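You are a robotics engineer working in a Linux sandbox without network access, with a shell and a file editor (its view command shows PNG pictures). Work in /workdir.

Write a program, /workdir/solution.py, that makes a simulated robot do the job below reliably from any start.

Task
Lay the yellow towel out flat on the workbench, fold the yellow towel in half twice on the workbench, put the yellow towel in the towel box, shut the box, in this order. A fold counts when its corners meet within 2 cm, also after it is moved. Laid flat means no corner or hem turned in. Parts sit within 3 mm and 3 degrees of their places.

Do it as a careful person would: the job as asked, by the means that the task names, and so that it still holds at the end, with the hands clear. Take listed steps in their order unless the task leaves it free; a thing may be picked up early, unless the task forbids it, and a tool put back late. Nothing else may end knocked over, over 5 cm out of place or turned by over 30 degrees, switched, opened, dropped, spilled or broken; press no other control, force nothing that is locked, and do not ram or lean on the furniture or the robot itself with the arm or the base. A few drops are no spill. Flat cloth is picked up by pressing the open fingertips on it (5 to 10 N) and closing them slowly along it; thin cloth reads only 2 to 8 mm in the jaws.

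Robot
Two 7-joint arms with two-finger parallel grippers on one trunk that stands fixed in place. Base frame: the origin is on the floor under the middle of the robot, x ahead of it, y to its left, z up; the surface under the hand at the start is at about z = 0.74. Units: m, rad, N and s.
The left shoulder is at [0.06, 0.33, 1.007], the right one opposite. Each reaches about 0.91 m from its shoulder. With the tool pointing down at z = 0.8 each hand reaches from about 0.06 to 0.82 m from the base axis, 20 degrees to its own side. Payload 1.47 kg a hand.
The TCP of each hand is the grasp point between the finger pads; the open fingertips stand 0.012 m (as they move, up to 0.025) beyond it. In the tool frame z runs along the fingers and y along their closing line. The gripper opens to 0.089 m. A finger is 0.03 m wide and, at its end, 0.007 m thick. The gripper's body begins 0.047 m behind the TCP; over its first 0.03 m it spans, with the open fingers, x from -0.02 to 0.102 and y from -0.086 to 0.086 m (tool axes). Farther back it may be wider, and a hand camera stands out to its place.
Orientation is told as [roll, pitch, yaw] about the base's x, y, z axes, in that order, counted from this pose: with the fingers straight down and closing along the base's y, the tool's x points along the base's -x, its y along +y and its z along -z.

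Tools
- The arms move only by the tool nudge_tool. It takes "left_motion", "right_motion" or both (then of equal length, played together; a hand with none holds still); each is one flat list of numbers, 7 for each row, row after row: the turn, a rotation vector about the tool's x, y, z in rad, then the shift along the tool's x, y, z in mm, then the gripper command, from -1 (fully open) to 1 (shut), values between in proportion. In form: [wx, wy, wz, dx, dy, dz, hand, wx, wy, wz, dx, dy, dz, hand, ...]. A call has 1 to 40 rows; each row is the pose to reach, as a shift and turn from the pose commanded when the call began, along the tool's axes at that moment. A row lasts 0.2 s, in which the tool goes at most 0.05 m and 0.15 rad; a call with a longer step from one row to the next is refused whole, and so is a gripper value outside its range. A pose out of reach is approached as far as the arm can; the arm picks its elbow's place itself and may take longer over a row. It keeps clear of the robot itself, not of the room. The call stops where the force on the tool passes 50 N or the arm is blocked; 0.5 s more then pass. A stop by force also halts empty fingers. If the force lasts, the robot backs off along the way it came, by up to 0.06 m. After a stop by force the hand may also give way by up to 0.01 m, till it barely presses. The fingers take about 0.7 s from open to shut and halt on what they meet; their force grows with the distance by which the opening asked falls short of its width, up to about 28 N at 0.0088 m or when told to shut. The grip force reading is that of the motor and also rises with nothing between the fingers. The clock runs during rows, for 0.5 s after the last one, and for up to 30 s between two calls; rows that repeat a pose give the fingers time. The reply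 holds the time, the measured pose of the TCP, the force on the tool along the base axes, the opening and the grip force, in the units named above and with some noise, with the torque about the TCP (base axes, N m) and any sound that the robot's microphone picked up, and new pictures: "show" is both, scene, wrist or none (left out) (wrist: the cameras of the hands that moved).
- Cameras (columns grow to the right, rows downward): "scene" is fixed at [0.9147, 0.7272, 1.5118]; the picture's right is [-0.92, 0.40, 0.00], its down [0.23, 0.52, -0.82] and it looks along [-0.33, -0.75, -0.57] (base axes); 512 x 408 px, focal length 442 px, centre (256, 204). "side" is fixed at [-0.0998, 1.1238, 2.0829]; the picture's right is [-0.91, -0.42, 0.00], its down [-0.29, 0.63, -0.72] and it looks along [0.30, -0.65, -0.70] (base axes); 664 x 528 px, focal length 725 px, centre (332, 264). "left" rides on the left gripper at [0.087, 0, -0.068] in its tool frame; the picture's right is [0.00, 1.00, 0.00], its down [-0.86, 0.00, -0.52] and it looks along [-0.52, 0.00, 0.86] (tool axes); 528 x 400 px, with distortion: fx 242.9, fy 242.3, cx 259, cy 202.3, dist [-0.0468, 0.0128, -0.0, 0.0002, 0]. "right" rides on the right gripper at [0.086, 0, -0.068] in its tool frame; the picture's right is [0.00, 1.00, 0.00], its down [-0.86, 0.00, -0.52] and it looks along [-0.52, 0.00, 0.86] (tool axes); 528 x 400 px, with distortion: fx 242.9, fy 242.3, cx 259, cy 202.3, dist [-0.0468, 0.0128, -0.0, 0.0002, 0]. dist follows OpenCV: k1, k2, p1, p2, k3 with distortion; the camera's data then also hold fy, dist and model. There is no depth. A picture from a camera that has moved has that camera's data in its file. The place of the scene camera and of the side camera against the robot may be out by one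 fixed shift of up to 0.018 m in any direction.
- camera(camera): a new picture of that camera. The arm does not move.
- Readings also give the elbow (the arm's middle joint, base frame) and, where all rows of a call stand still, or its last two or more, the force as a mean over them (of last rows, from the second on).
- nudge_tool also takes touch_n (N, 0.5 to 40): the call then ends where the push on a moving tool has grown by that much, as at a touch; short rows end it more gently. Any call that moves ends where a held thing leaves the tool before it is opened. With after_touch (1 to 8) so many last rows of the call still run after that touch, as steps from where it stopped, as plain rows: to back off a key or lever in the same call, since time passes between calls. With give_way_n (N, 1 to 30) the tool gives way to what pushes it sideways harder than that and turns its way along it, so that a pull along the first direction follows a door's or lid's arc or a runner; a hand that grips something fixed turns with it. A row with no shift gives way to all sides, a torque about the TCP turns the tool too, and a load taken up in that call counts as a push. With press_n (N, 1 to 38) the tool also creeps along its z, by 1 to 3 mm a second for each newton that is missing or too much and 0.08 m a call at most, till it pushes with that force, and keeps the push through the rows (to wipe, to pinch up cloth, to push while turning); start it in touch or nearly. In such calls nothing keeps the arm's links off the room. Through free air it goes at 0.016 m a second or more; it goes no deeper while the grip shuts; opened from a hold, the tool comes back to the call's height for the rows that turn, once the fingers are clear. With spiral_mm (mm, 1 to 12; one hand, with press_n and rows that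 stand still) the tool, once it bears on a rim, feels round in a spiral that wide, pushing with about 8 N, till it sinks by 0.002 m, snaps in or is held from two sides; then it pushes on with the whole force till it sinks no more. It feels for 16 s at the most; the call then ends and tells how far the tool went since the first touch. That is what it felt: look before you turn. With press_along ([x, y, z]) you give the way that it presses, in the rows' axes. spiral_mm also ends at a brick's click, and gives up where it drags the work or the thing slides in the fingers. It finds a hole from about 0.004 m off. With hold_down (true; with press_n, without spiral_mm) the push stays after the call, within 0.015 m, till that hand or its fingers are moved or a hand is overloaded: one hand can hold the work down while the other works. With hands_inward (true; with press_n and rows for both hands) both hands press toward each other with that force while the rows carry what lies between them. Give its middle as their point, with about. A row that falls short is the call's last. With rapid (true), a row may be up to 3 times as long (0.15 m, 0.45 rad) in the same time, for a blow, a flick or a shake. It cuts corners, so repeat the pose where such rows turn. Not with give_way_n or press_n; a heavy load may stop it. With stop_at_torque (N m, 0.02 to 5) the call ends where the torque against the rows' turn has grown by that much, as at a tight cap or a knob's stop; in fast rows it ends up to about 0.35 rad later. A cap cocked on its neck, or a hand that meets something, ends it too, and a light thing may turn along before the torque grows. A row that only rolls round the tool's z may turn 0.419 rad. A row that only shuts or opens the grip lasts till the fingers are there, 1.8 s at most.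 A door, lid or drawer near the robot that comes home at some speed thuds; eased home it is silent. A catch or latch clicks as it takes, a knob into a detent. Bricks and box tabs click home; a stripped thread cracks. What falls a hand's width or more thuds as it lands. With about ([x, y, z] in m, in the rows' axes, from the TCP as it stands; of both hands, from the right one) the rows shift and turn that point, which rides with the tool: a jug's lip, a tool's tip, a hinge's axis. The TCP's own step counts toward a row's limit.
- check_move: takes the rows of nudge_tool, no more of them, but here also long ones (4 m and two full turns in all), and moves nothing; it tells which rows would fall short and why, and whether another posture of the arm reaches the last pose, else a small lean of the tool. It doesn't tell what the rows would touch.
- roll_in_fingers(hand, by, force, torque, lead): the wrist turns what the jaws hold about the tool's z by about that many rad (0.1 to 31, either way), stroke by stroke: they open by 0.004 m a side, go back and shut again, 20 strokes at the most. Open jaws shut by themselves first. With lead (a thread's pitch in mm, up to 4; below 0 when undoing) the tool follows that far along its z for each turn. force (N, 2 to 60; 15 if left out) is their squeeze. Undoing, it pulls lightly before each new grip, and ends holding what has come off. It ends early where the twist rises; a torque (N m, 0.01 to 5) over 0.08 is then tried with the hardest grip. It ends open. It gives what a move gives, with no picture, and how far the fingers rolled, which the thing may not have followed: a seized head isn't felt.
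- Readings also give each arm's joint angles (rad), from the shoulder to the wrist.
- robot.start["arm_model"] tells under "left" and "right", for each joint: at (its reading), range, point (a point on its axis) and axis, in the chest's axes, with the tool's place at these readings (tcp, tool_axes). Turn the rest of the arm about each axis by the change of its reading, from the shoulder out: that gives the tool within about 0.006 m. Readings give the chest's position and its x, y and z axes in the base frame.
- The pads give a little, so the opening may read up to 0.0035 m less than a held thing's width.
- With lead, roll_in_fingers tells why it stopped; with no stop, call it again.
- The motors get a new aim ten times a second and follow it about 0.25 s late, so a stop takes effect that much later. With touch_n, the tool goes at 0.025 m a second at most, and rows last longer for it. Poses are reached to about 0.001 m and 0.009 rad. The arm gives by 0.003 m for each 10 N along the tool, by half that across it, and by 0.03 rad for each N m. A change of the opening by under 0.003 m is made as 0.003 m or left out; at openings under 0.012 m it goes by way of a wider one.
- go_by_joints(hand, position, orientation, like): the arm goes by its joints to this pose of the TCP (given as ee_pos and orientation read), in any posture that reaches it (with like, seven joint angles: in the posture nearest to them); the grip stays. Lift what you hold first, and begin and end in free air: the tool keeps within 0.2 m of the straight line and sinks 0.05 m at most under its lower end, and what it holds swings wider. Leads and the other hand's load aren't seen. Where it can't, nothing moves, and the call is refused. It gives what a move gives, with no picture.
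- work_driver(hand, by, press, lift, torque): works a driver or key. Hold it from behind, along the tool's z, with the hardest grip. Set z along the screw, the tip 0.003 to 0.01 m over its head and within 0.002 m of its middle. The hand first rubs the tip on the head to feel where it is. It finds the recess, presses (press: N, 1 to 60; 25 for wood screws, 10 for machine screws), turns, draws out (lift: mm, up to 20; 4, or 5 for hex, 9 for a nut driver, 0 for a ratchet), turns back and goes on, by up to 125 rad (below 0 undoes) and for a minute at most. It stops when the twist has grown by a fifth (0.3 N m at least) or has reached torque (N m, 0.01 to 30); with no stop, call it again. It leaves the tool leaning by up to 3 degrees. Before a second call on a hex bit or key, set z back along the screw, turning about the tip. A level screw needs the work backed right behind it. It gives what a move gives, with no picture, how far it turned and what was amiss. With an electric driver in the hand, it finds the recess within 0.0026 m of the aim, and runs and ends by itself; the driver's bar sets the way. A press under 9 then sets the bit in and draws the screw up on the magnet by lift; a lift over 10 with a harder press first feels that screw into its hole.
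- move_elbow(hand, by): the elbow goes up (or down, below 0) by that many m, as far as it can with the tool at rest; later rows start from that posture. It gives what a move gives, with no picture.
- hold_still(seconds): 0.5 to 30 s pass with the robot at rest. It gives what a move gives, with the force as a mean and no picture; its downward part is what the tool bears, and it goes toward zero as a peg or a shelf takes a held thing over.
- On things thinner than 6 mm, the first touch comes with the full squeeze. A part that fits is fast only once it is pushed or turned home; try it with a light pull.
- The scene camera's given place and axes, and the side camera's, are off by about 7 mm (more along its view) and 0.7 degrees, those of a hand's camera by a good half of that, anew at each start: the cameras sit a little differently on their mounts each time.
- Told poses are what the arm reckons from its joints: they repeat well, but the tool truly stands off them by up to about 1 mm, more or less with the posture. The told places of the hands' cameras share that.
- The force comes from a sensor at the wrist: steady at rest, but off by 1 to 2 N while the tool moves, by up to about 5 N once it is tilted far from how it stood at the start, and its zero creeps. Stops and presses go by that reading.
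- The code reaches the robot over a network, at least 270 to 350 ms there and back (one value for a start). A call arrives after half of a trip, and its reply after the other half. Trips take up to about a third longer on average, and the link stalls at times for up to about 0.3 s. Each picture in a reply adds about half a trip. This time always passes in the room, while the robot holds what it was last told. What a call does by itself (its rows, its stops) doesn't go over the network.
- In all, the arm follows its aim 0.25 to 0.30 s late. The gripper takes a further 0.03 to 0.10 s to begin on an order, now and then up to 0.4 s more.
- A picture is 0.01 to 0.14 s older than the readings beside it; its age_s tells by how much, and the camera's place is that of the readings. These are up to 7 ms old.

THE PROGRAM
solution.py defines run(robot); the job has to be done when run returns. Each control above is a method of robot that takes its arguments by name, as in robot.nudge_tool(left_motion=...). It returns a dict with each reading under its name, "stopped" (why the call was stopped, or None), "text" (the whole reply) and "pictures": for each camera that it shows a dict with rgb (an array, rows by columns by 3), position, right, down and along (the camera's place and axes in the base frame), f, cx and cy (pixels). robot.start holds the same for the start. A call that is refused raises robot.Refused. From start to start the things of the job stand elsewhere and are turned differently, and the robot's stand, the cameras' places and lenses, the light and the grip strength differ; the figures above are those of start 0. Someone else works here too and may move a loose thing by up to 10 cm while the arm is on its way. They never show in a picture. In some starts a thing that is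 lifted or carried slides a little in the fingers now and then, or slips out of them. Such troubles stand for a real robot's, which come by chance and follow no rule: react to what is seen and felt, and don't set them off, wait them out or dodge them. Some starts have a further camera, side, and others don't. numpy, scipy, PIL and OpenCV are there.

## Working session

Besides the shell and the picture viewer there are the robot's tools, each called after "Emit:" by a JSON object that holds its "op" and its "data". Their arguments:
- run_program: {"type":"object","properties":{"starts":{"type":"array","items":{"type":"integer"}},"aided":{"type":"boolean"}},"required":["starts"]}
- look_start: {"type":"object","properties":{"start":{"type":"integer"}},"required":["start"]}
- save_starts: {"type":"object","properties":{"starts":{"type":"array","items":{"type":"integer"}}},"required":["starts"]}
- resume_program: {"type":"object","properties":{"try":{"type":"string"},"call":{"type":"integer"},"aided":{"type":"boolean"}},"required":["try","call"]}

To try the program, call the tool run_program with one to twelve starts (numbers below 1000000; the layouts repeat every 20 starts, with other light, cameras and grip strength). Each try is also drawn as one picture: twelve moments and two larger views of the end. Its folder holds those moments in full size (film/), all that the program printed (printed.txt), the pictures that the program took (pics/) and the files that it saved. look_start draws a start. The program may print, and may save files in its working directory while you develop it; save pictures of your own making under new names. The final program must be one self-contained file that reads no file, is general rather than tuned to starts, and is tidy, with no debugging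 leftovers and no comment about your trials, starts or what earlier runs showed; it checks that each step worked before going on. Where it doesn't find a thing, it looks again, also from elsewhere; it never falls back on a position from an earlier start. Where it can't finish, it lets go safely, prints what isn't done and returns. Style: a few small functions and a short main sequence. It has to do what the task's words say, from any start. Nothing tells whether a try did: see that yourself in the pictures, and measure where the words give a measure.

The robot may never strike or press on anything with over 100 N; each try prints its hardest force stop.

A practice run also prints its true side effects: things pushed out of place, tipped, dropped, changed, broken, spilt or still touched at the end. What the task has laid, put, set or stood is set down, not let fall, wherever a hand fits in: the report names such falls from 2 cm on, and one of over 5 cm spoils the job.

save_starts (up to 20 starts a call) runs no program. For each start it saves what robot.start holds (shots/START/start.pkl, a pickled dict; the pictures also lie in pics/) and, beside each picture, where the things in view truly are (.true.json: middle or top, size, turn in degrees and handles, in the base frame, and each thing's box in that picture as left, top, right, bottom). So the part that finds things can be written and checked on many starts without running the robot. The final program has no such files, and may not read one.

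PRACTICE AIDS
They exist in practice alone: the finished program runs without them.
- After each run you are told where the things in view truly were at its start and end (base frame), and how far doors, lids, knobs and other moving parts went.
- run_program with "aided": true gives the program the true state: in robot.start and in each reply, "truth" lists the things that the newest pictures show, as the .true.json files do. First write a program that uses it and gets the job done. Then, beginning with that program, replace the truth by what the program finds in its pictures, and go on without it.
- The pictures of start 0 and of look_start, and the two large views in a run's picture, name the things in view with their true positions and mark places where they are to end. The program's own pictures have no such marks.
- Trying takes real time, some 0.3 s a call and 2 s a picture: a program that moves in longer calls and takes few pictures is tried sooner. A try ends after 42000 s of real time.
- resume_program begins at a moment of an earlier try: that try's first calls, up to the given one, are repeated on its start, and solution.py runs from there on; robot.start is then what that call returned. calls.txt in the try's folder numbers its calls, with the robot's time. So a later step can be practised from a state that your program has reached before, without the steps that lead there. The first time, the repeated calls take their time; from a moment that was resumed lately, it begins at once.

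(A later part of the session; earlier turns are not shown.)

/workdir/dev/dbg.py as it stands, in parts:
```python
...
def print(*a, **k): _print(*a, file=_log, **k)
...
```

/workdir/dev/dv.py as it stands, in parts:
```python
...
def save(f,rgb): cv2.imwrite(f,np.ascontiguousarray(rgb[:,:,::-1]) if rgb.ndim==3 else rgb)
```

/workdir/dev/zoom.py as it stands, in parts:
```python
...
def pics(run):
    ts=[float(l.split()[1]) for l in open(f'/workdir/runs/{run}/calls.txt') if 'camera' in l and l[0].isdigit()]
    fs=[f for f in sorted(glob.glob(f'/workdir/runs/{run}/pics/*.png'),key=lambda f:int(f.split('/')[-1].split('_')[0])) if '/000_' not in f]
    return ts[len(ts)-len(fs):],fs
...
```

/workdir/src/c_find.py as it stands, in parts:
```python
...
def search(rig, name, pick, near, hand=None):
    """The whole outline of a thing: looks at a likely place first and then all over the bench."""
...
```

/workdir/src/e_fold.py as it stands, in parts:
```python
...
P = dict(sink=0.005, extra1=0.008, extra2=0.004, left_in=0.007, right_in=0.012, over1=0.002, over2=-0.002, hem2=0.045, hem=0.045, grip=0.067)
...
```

View /workdir/v/m.png

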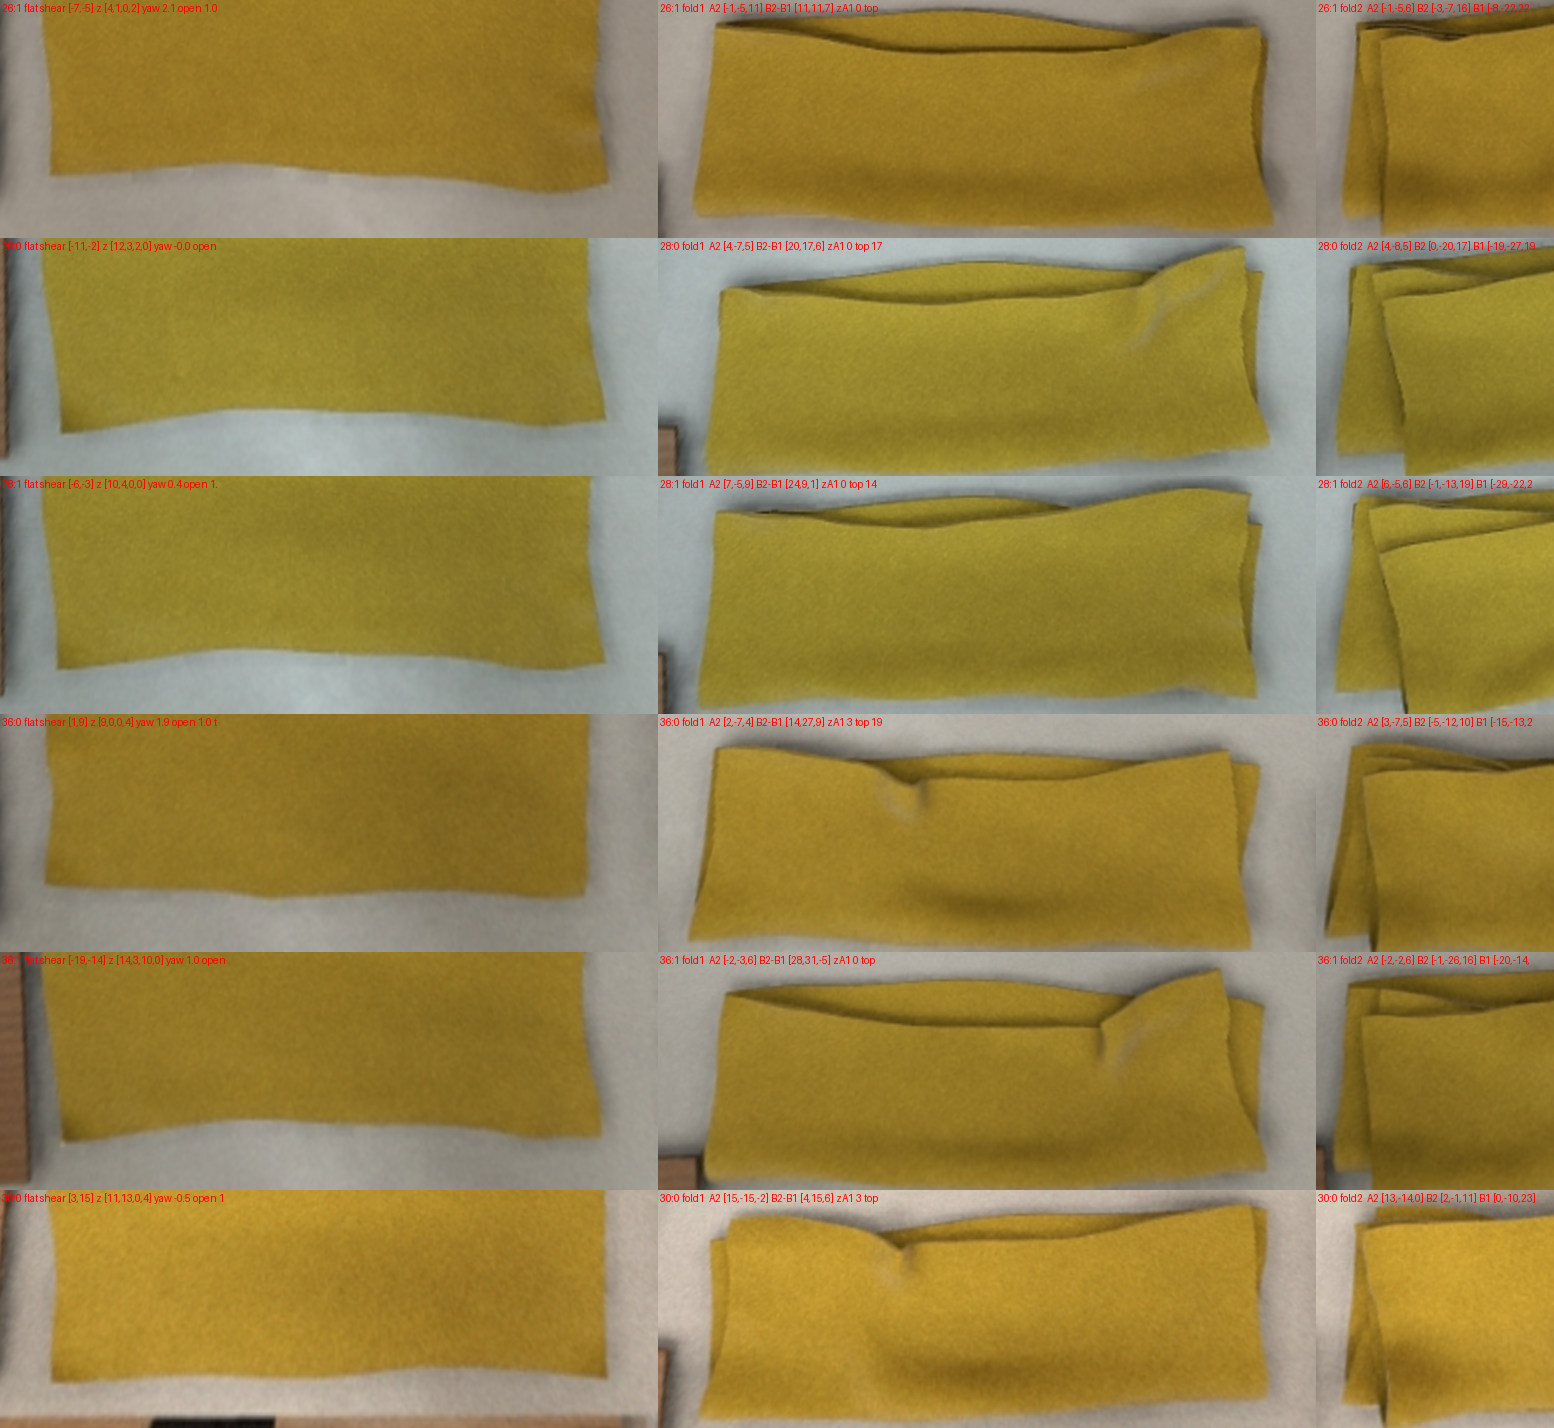

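```bash
cd /workdir && cat > dev/reg.py <<'E'
import glob,re,sys,json,numpy as np
R=[]
for run in sys.argv[1:]:
  for f in sorted(glob.glob(f'/workdir/runs/{run}_*/log.txt')):
    for c in open(f).read().split('== fold_lengthwise')[1:]:
        m=re.search(r'@fold1 +A2 (\S+) B2-B1 (\S+)',c)
        if not m or 'Trying' in c[:m.start()]: continue
        q=np.array(json.loads(re.search(r'quad (\S+)',c)[1]))*1000; b=[int(x) for x in re.findall(r'bulge (-?\d+)',c)[:2]]
        j=json.loads(re.search(r'@  jaws (\S+)',c)[1])
        for k,(n,fa) in enumerate(((0,3),(1,2))): R.append((k,json.loads(m[k+1])[0],b[k],round(np.linalg.norm(q[n]-q[fa])),j[k]))
R=np.array(R)
print([tuple(r) for r in R[np.argsort(R[:,1])].tolist()])
for cols in ([2],[3],[2,3],[0,2,3],[2,3,4]):
    X=np.column_stack([np.ones(len(R)),R[:,cols]-R[:,cols].mean(0)]); w=np.linalg.lstsq(X,R[:,1],rcond=None)[0]; print(cols,w.round(2),(R[:,1]-X@w).std().round(1))
print(R.mean(0),R.std(0))
E
python3 dev/reg.py 050; grep -h -B1 -A3 '== stowed False' runs/050_start2[34]/log.txt | cut -c1-160 | head -20
python3 - <<'E'
import sys,re; sys.path.insert(0,'dev')
from zoom import *
W=Image.new('RGB',(528*3,800))
for k,s in enumerate((22,23,24,27,29,30)):
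    ts,fs=pics(f'050_start{s}'); W.paste(Image.open(fs[-1]),(528*(k%3),400*(k//3)))
W.save('v/m.png')
E
```

```text
[(0, -9, -1, 279, 4), (1, -3, 0, 280, 6), (0, -2, -2, 282, 11), (0, -2, -2, 287, 8), (1, -1, -2, 287, 8), (0, -1, -1, 283, 7), (0, -1, -2, 286, 6), (0, 0, 1, 280, 5), (1, 0, -3, 283, 7), (0, 1, -2, 288, 5), (0, 1, -2, 286, 6), (0, 1, -1, 283, 8), (1, 1, -3, 286, 7), (0, 2, -1, 286, 5), (0, 2, 1, 279, 7), (1, 2, -1, 280, 7), (0, 3, -1, 284, 6), (1, 3, -5, 285, 7), (1, 3, -2, 284, 8), (1, 3, 0, 284, 6), (1, 3, 2, 269, 6), (0, 3, 0, 278, 7), (0, 3, -1, 288, 3), (0, 3, -1, 283, 4), (1, 3, -1, 282, 7), (1, 3, 0, 283, 8), (1, 4, -4, 283, 3), (0, 4, -1, 284, 4), (0, 4, -3, 281, 10), (1, 4, 0, 287, 6), (0, 4, -1, 283, 8), (1, 5, 0, 283, 8), (1, 5, -4, 284, 7), (1, 5, -6, 288, 8), (1, 6, -1, 287, 6), (0, 6, -4, 282, 7), (0, 6, -2, 285, 6), (0, 7, -1, 284, 5), (1, 11, -2, 281, 11), (1, 14, -1, 284, 4), (0, 15, 0, 283, 7), (1, 20, -4, 279, 10), (1, 24, -5, 281, 7), (1, 28, -6, 282, 10)]
[2] [ 4.39 -1.59] 6.1
[3] [ 4.39 -0.19] 6.7
[2, 3] [ 4.39 -1.91 -0.52] 5.8
[0, 2, 3] [ 4.39  2.37 -1.69 -0.45] 5.7
[2, 3, 4] [ 4.39 -1.76 -0.46  0.36] 5.8
[  0.5          4.38636364  -1.70454545 283.09090909   6.72727273] [0.5        6.69876484 1.79113404 3.37651099 1.88732177]
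@box    A2 [-5,-2,6] B2 [-5,-3,12] B1 [-4,-5,23] MAX 6 zA1 5 top 39 t=373
== stowed False
    true [[0.536,-0.596,0.771],[0.538,-0.595,0.76],[0.539,-0.595,0.754],[0.541,-0.6,0.748]] top 0.785 open 0.25 REL [[-2,5,6],[-3,5,12],[-5,4,23]] MAX 6
@cycle [4,9,35,59,35]
    site 0.3 -0.4396284 0.07595712 -0.154628392457962
--
@box    A2 [1,7,5] B2 [1,-4,12] B1 [-9,-8,25] MAX 18 zA1 5 top 36 t=764
== stowed False
    true [[0.553,-0.592,0.748],[0.56,-0.593,0.753],[0.549,-0.593,0.76],[0.545,-0.583,0.773]] top 0.782 open 0.26 REL [[7,-1,5],[-4,-1,12],[-8,9,25]] MAX 18
--
@box    A2 [4,6,6] B2 [4,2,12] B1 [-2,-2,25] MAX 10 zA1 5 top 40 t=733
== stowed False
    true [[0.544,-0.645,0.748],[0.55,-0.649,0.754],[0.546,-0.649,0.76],[0.542,-0.643,0.773]] top 0.786 open 0.26 REL [[6,-4,6],[2,-4,12],[-2,2,25]] MAX 10
```

View /workdir/v/m.png

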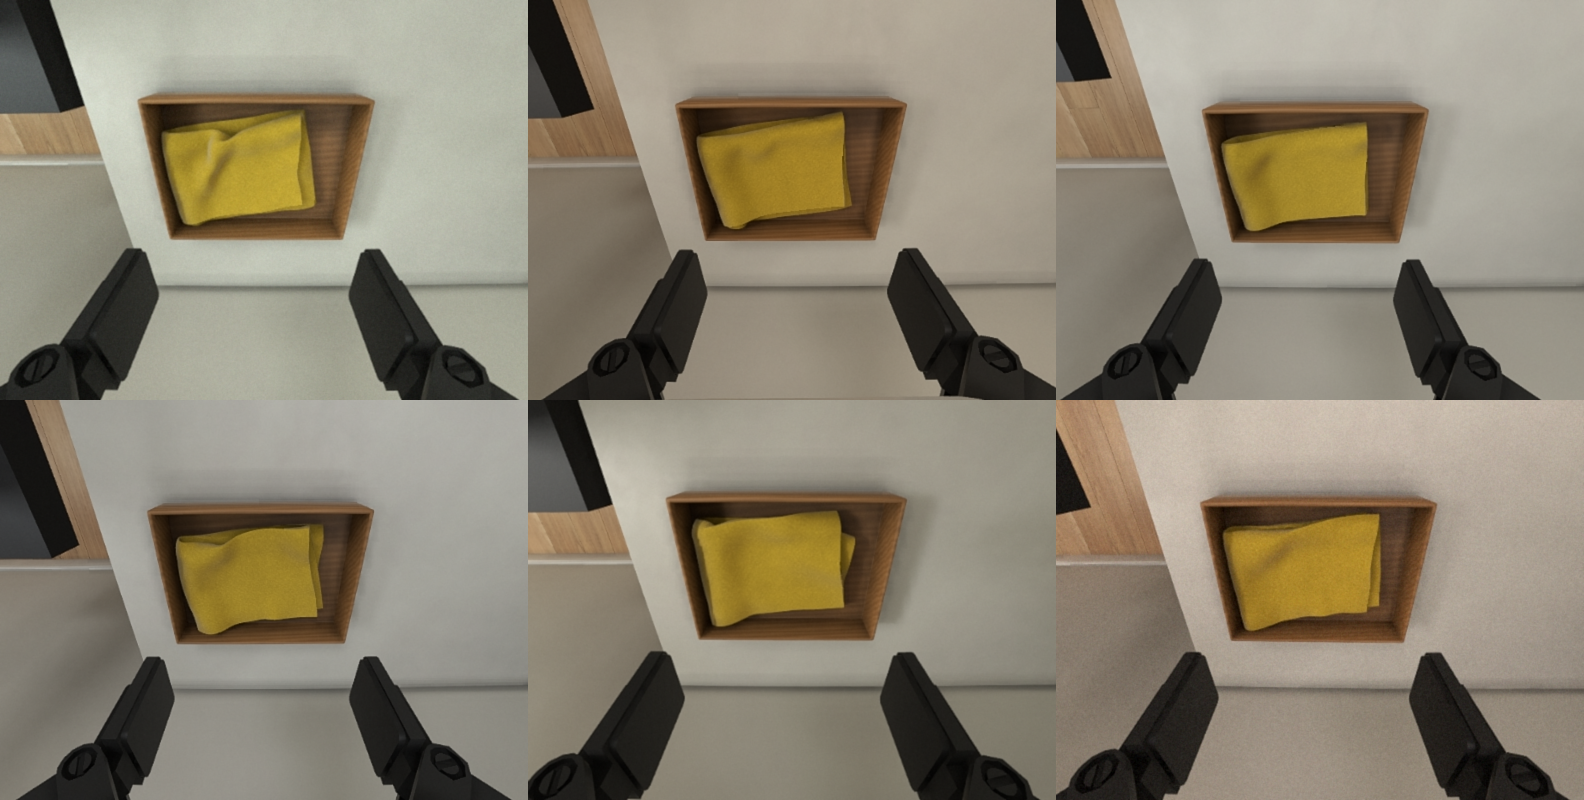

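```bash
cd /workdir && grep -h 'corner in box\|probe\|@box' runs/050_*/log.txt | grep -A3 -B1 'corner in box' | cut -c1-150; python3 - <<'E'
import glob,re,json,numpy as np
b2=[];b3=[];pos=[]
for f in sorted(glob.glob('/workdir/runs/050_*/log.txt')):
    T=open(f).read()
    b2+=[int(re.search(r'bulge (-?\d+)',c)[1]) for c in T.split('== fold_across')[1:]]
    b3+=[int(re.search(r'bulge (-?\d+)',c)[1]) for c in T.split('== stow\n')[1:]]
    for c in T.split('@cycle')[1:]:
        m=re.search(r'== stowed \w+\n    true (\S+)',c)
        if not m: continue
        box=[float(x) for x in re.findall(r'    box \[\s*(\S+)\s+(\S+)',c)[-1]]; C=np.array(json.loads(m[1])); P=json.loads(c.split('\n')[0])
        pos.append((P[2],P[3],*np.round(1000*(C[:,0].max()-box[0]))[None],*np.round(-1000*(C[:,1].min()-box[1]))[None]))
print(b2,np.mean(b2),b3,np.mean(b3)); print(sorted([tuple(int(v) for v in p) for p in pos]))
E
```

```text
@box    A2 [-4,9,2] B2 [-13,11,15] B1 [-20,-5,20] MAX 21 zA1 5 top 42 t=628
@  corner in box [85,69] insets [[11,6],[2,10],[0,19],[16,26]]
@  probe a 40:15.9/13.3/5.6 26:14.9/12.7/6.0 20:13.7/12.1/5.0 14:11.6/9.9/5.6
@  probe b 40:16.0/13.7/5.4 26:15.5/13.7/4.9 20:14.7/12.8/5.5 14:12.9/10.1/5.5
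@boxend A2 [-4,10,1] B2 [-14,14,13] B1 [-13,1,18] MAX 20 zA1 5 top 39 t=688
--
@box    A2 [-1,22,0] B2 [-3,13,24] B1 [-23,15,28] MAX 27 zA1 5 top 37 t=311
@  corner in box [91,69] insets [[25,4],[3,5],[12,7],[10,27]]
@  probe a 40:18.6/16.9/5.2 26:16.6/14.7/4.9 20:12.8/10.2/5.5 14:8.9/7.1/5.9
@  probe b 40:18.8/16.6/5.0 26:18.5/16.8/4.8 20:17.1/15.4/5.7 14:15.6/12.8/5.4
@boxend A2 [-2,28,0] B2 [-3,17,17] B1 [-17,25,20] MAX 30 zA1 5 top 37 t=371
--
@box    A2 [1,13,0] B2 [-10,9,8] B1 [-20,15,19] MAX 25 zA1 5 top 43 t=225
@  corner in box [76,74] insets [[19,12],[6,11],[9,22],[3,32]]
@  probe a 40:16.6/13.5/5.6 26:14.2/12.7/5.3 20:13.8/12.0/5.4 14:11.8/10.1/6.0
@  probe b 40:15.7/13.7/5.4 26:15.1/13.0/5.8 20:12.2/9.9/5.0 14:8.4/6.9/6.4
@boxend A2 [-1,15,0] B2 [-12,12,8] B1 [-19,23,16] MAX 30 zA1 5 top 41 t=282
@box    A2 [-4,5,4] B2 [-6,-16,15] B1 [-30,-1,12] MAX 30 zA1 5 top 37 t=699
@  corner in box [87,68] insets [[8,5],[3,9],[24,11],[9,35]]
@  probe a 40:15.4/13.1/4.9 26:13.8/11.6/6.0 20:10.8/9.0/5.9 14:10.0/8.6/5.6
@  probe b 40:15.2/13.7/4.8 26:15.0/12.8/5.3 20:12.0/10.0/5.9 14:10.7/9.4/6.1
@boxend A2 [-5,6,4] B2 [-7,-15,14] B1 [-27,4,14] MAX 28 zA1 5 top 35 t=757
@box    A2 [17,-3,10] B2 [7,-12,16] B1 [10,-2,31] MAX 17 zA1 5 top 39 t=272
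@  corner in box [92,69] insets [[1,21],[4,4],[13,14],[3,11]]
@  probe a 40:17.8/15.6/5.3 26:18.8/16.5/5.2 20:17.1/14.8/5.4 14:14.7/12.4/5.3
@  probe b 40:18.4/16.6/5.0 26:17.4/16.2/4.7 20:17.1/15.0/5.6 14:15.6/14.3/5.0
@boxend A2 [17,-4,7] B2 [10,-13,14] B1 [14,3,27] MAX 17 zA1 5 top 39 t=331
[1, 4, 0, 3, 3, 0, -1, 1, 0, -2, -3, -3, -2, 0, 6, 0, 1, 6, -4, -2, 0, 2] 0.45454545454545453 [7, 0, 6, 1, 2, 8, 10, 4, 5, 13, 9, 8, 8, 3, 4, 6, 11, 3, 5, 7, 4, 1] 5.681818181818182
[(35, 59, 73, 65), (35, 59, 77, 65), (35, 59, 84, 63), (35, 59, 90, 64), (35, 59, 92, 58), (35, 59, 94, 66), (35, 67, 82, 60), (35, 67, 84, 64), (35, 67, 85, 62), (35, 67, 90, 65), (35, 67, 92, 65), (35, 67, 93, 57), (35, 67, 95, 61), (45, 59, 73, 62), (45, 59, 75, 65), (45, 59, 91, 65), (45, 67, 84, 64), (45, 67, 88, 64), (45, 67, 89, 57), (45, 67, 94, 53), (45, 67, 96, 66), (45, 67, 104, 68)]
```

```bash
cd /workdir && ls -la . src dev && wc -l src/*.py
```

```text
.:
total 108
drwxr-xr-x 10 agent agent  4096 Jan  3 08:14 .
drwxr-xr-x 22 root  root   4096 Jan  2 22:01 ..
drwxr-xr-x  2 agent agent  4096 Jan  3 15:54 dev
drwxr-xr-x  2 agent agent  4096 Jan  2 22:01 pics
drwxr-xr-x 93 agent agent  4096 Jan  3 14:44 runs
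drwxr-xr-x 22 agent agent  4096 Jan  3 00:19 shots
-rw-r--r--  1 agent agent 60516 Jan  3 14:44 solution.py
drwxr-xr-x  2 agent agent  4096 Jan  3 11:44 src
drwxr-xr-x  2 agent agent  4096 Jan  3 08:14 src_bak_ctx5
drwxr-xr-x  3 agent agent  4096 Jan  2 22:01 start0
drwxr-xr-x  2 agent agent  4096 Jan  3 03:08 v

dev:
total 300
drwxr-xr-x  2 agent agent 4096 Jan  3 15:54 .
drwxr-xr-x 10 agent agent 4096 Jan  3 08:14 ..
-rw-r--r--  1 agent agent  129 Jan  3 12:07 a.sh
-rwxr-xr-x  1 agent agent  382 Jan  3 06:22 brief.sh
-rw-r--r--  1 agent agent 1071 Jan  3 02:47 col.py
-rw-r--r--  1 agent agent 1850 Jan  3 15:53 cyc.py
-rw-r--r--  1 agent agent 7010 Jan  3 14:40 dbg.py
-rw-r--r--  1 agent agent  449 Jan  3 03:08 dists.py
-rw-r--r--  1 agent agent  386 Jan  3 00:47 dv.py
-rw-r--r--  1 agent agent  688 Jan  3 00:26 e1.py
-rw-r--r--  1 agent agent 1523 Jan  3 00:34 e2.py
-rw-r--r--  1 agent agent 1114 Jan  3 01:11 e3.py
-rw-r--r--  1 agent agent 1754 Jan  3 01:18 e4.py
-rw-r--r--  1 agent agent 1715 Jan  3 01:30 e5.py
-rw-r--r--  1 agent agent 1906 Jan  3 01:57 e6.py
-rw-r--r--  1 agent agent  967 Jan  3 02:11 e7.py
-rw-r--r--  1 agent agent 1181 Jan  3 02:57 e8.py
-rw-r--r--  1 agent agent 2280 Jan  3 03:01 e9.py
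-rw-r--r--  1 agent agent  210 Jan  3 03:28 f1.py
-rw-r--r--  1 agent agent 1371 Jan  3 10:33 f1stat.py
-rw-r--r--  1 agent agent  516 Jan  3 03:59 g1.py
-rw-r--r--  1 agent agent 1628 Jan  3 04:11 g2.py
-rw-r--r--  1 agent agent  135 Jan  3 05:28 g3.py
-rw-r--r--  1 agent agent 1421 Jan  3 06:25 h1.py
-rw-r--r--  1 agent agent  760 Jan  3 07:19 h2.py
-rw-r--r--  1 agent agent 1196 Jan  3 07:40 h3.py
-rw-r--r--  1 agent agent 1037 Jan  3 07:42 h4.py
-rw-r--r--  1 agent agent 2259 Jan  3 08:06 h5.py
-rw-r--r--  1 agent agent  441 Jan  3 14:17 j9.py
-rw-r--r--  1 agent agent  472 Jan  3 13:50 jaw.py
-rw-r--r--  1 agent agent  184 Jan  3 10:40 k.sh
-rw-r--r--  1 agent agent  116 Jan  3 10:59 k1.py
-rw-r--r--  1 agent agent 1952 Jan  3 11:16 k2.py
-rw-r--r--  1 agent agent 3880 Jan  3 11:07 kx.py
-rwxr-xr-x  1 agent agent  226 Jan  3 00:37 last.sh
-rw-r--r--  1 agent agent 7538 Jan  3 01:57 lib.py
-rw-r--r--  1 agent agent  745 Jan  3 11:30 m1.py
-rw-r--r--  1 agent agent 1629 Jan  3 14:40 m10.py
-rw-r--r--  1 agent agent  264 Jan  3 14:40 m11.py
-rw-r--r--  1 agent agent 1703 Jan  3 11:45 m2.py
-rw-r--r--  1 agent agent  465 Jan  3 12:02 m3.py
-rw-r--r--  1 agent agent  963 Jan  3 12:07 m4.py
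-rw-r--r--  1 agent agent 1242 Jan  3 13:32 m5.py
-rw-r--r--  1 agent agent 1180 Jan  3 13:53 m6.py
-rw-r--r--  1 agent agent  910 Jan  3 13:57 m7.py
-rw-r--r--  1 agent agent  298 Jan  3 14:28 m8.py
-rw-r--r--  1 agent agent 1442 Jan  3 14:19 m9.py
-rwxr-xr-x  1 agent agent   68 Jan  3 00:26 mk.sh
-rwxr-xr-x  1 agent agent  178 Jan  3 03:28 mk2.sh
-rwxr-xr-x  1 agent agent  644 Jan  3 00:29 mont.py
-rw-r--r--  1 agent agent 4742 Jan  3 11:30 old_e_fold.txt
-rw-r--r--  1 agent agent 1151 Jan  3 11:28 qstat.py
-rw-r--r--  1 agent agent  917 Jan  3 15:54 reg.py
-rwxr-xr-x  1 agent agent  276 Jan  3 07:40 s.sh
-rw-r--r--  1 agent agent  736 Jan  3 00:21 sheet.py
-rw-r--r--  1 agent agent  874 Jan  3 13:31 slid.py
-rw-r--r--  1 agent agent 1687 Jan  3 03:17 t1.py
-rw-r--r--  1 agent agent  599 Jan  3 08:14 t10.py
-rw-r--r--  1 agent agent  756 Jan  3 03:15 t2.py
-rw-r--r--  1 agent agent 1210 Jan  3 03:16 t3.py
-rw-r--r--  1 agent agent  479 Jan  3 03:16 t4.py
-rw-r--r--  1 agent agent 1584 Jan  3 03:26 t5.py
-rw-r--r--  1 agent agent  842 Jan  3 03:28 t6.py
-rw-r--r--  1 agent agent  784 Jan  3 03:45 t7.py
-rw-r--r--  1 agent agent  779 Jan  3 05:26 t8.py
-rw-r--r--  1 agent agent  806 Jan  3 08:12 t9.py
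-rw-r--r--  1 agent agent 1354 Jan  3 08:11 top.py
-rw-r--r--  1 agent agent  375 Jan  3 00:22 truths.py
-rw-r--r--  1 agent agent  750 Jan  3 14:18 wid.py
-rw-r--r--  1 agent agent  962 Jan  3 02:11 x.py
-rw-r--r--  1 agent agent 2129 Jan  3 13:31 zoom.py
-rw-r--r--  1 agent agent 1066 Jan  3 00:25 zoom0.py

src:
total 72
drwxr-xr-x  2 agent agent  4096 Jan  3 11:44 .
drwxr-xr-x 10 agent agent  4096 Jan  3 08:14 ..
-rw-r--r--  1 agent agent  9727 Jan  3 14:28 a_rig.py
-rw-r--r--  1 agent agent 12001 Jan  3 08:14 b_see.py
-rw-r--r--  1 agent agent  5941 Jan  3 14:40 c_find.py
-rw-r--r--  1 agent agent  7976 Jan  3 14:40 d_flat.py
-rw-r--r--  1 agent agent 10011 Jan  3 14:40 e_fold.py
-rw-r--r--  1 agent agent  5183 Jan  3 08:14 f_lid.py
-rw-r--r--  1 agent agent  1038 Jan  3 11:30 g_main.py
  232 src/a_rig.py
  234 src/b_see.py
  140 src/c_find.py
  162 src/d_flat.py
  190 src/e_fold.py
  102 src/f_lid.py
   36 src/g_main.py
 1096 total
```

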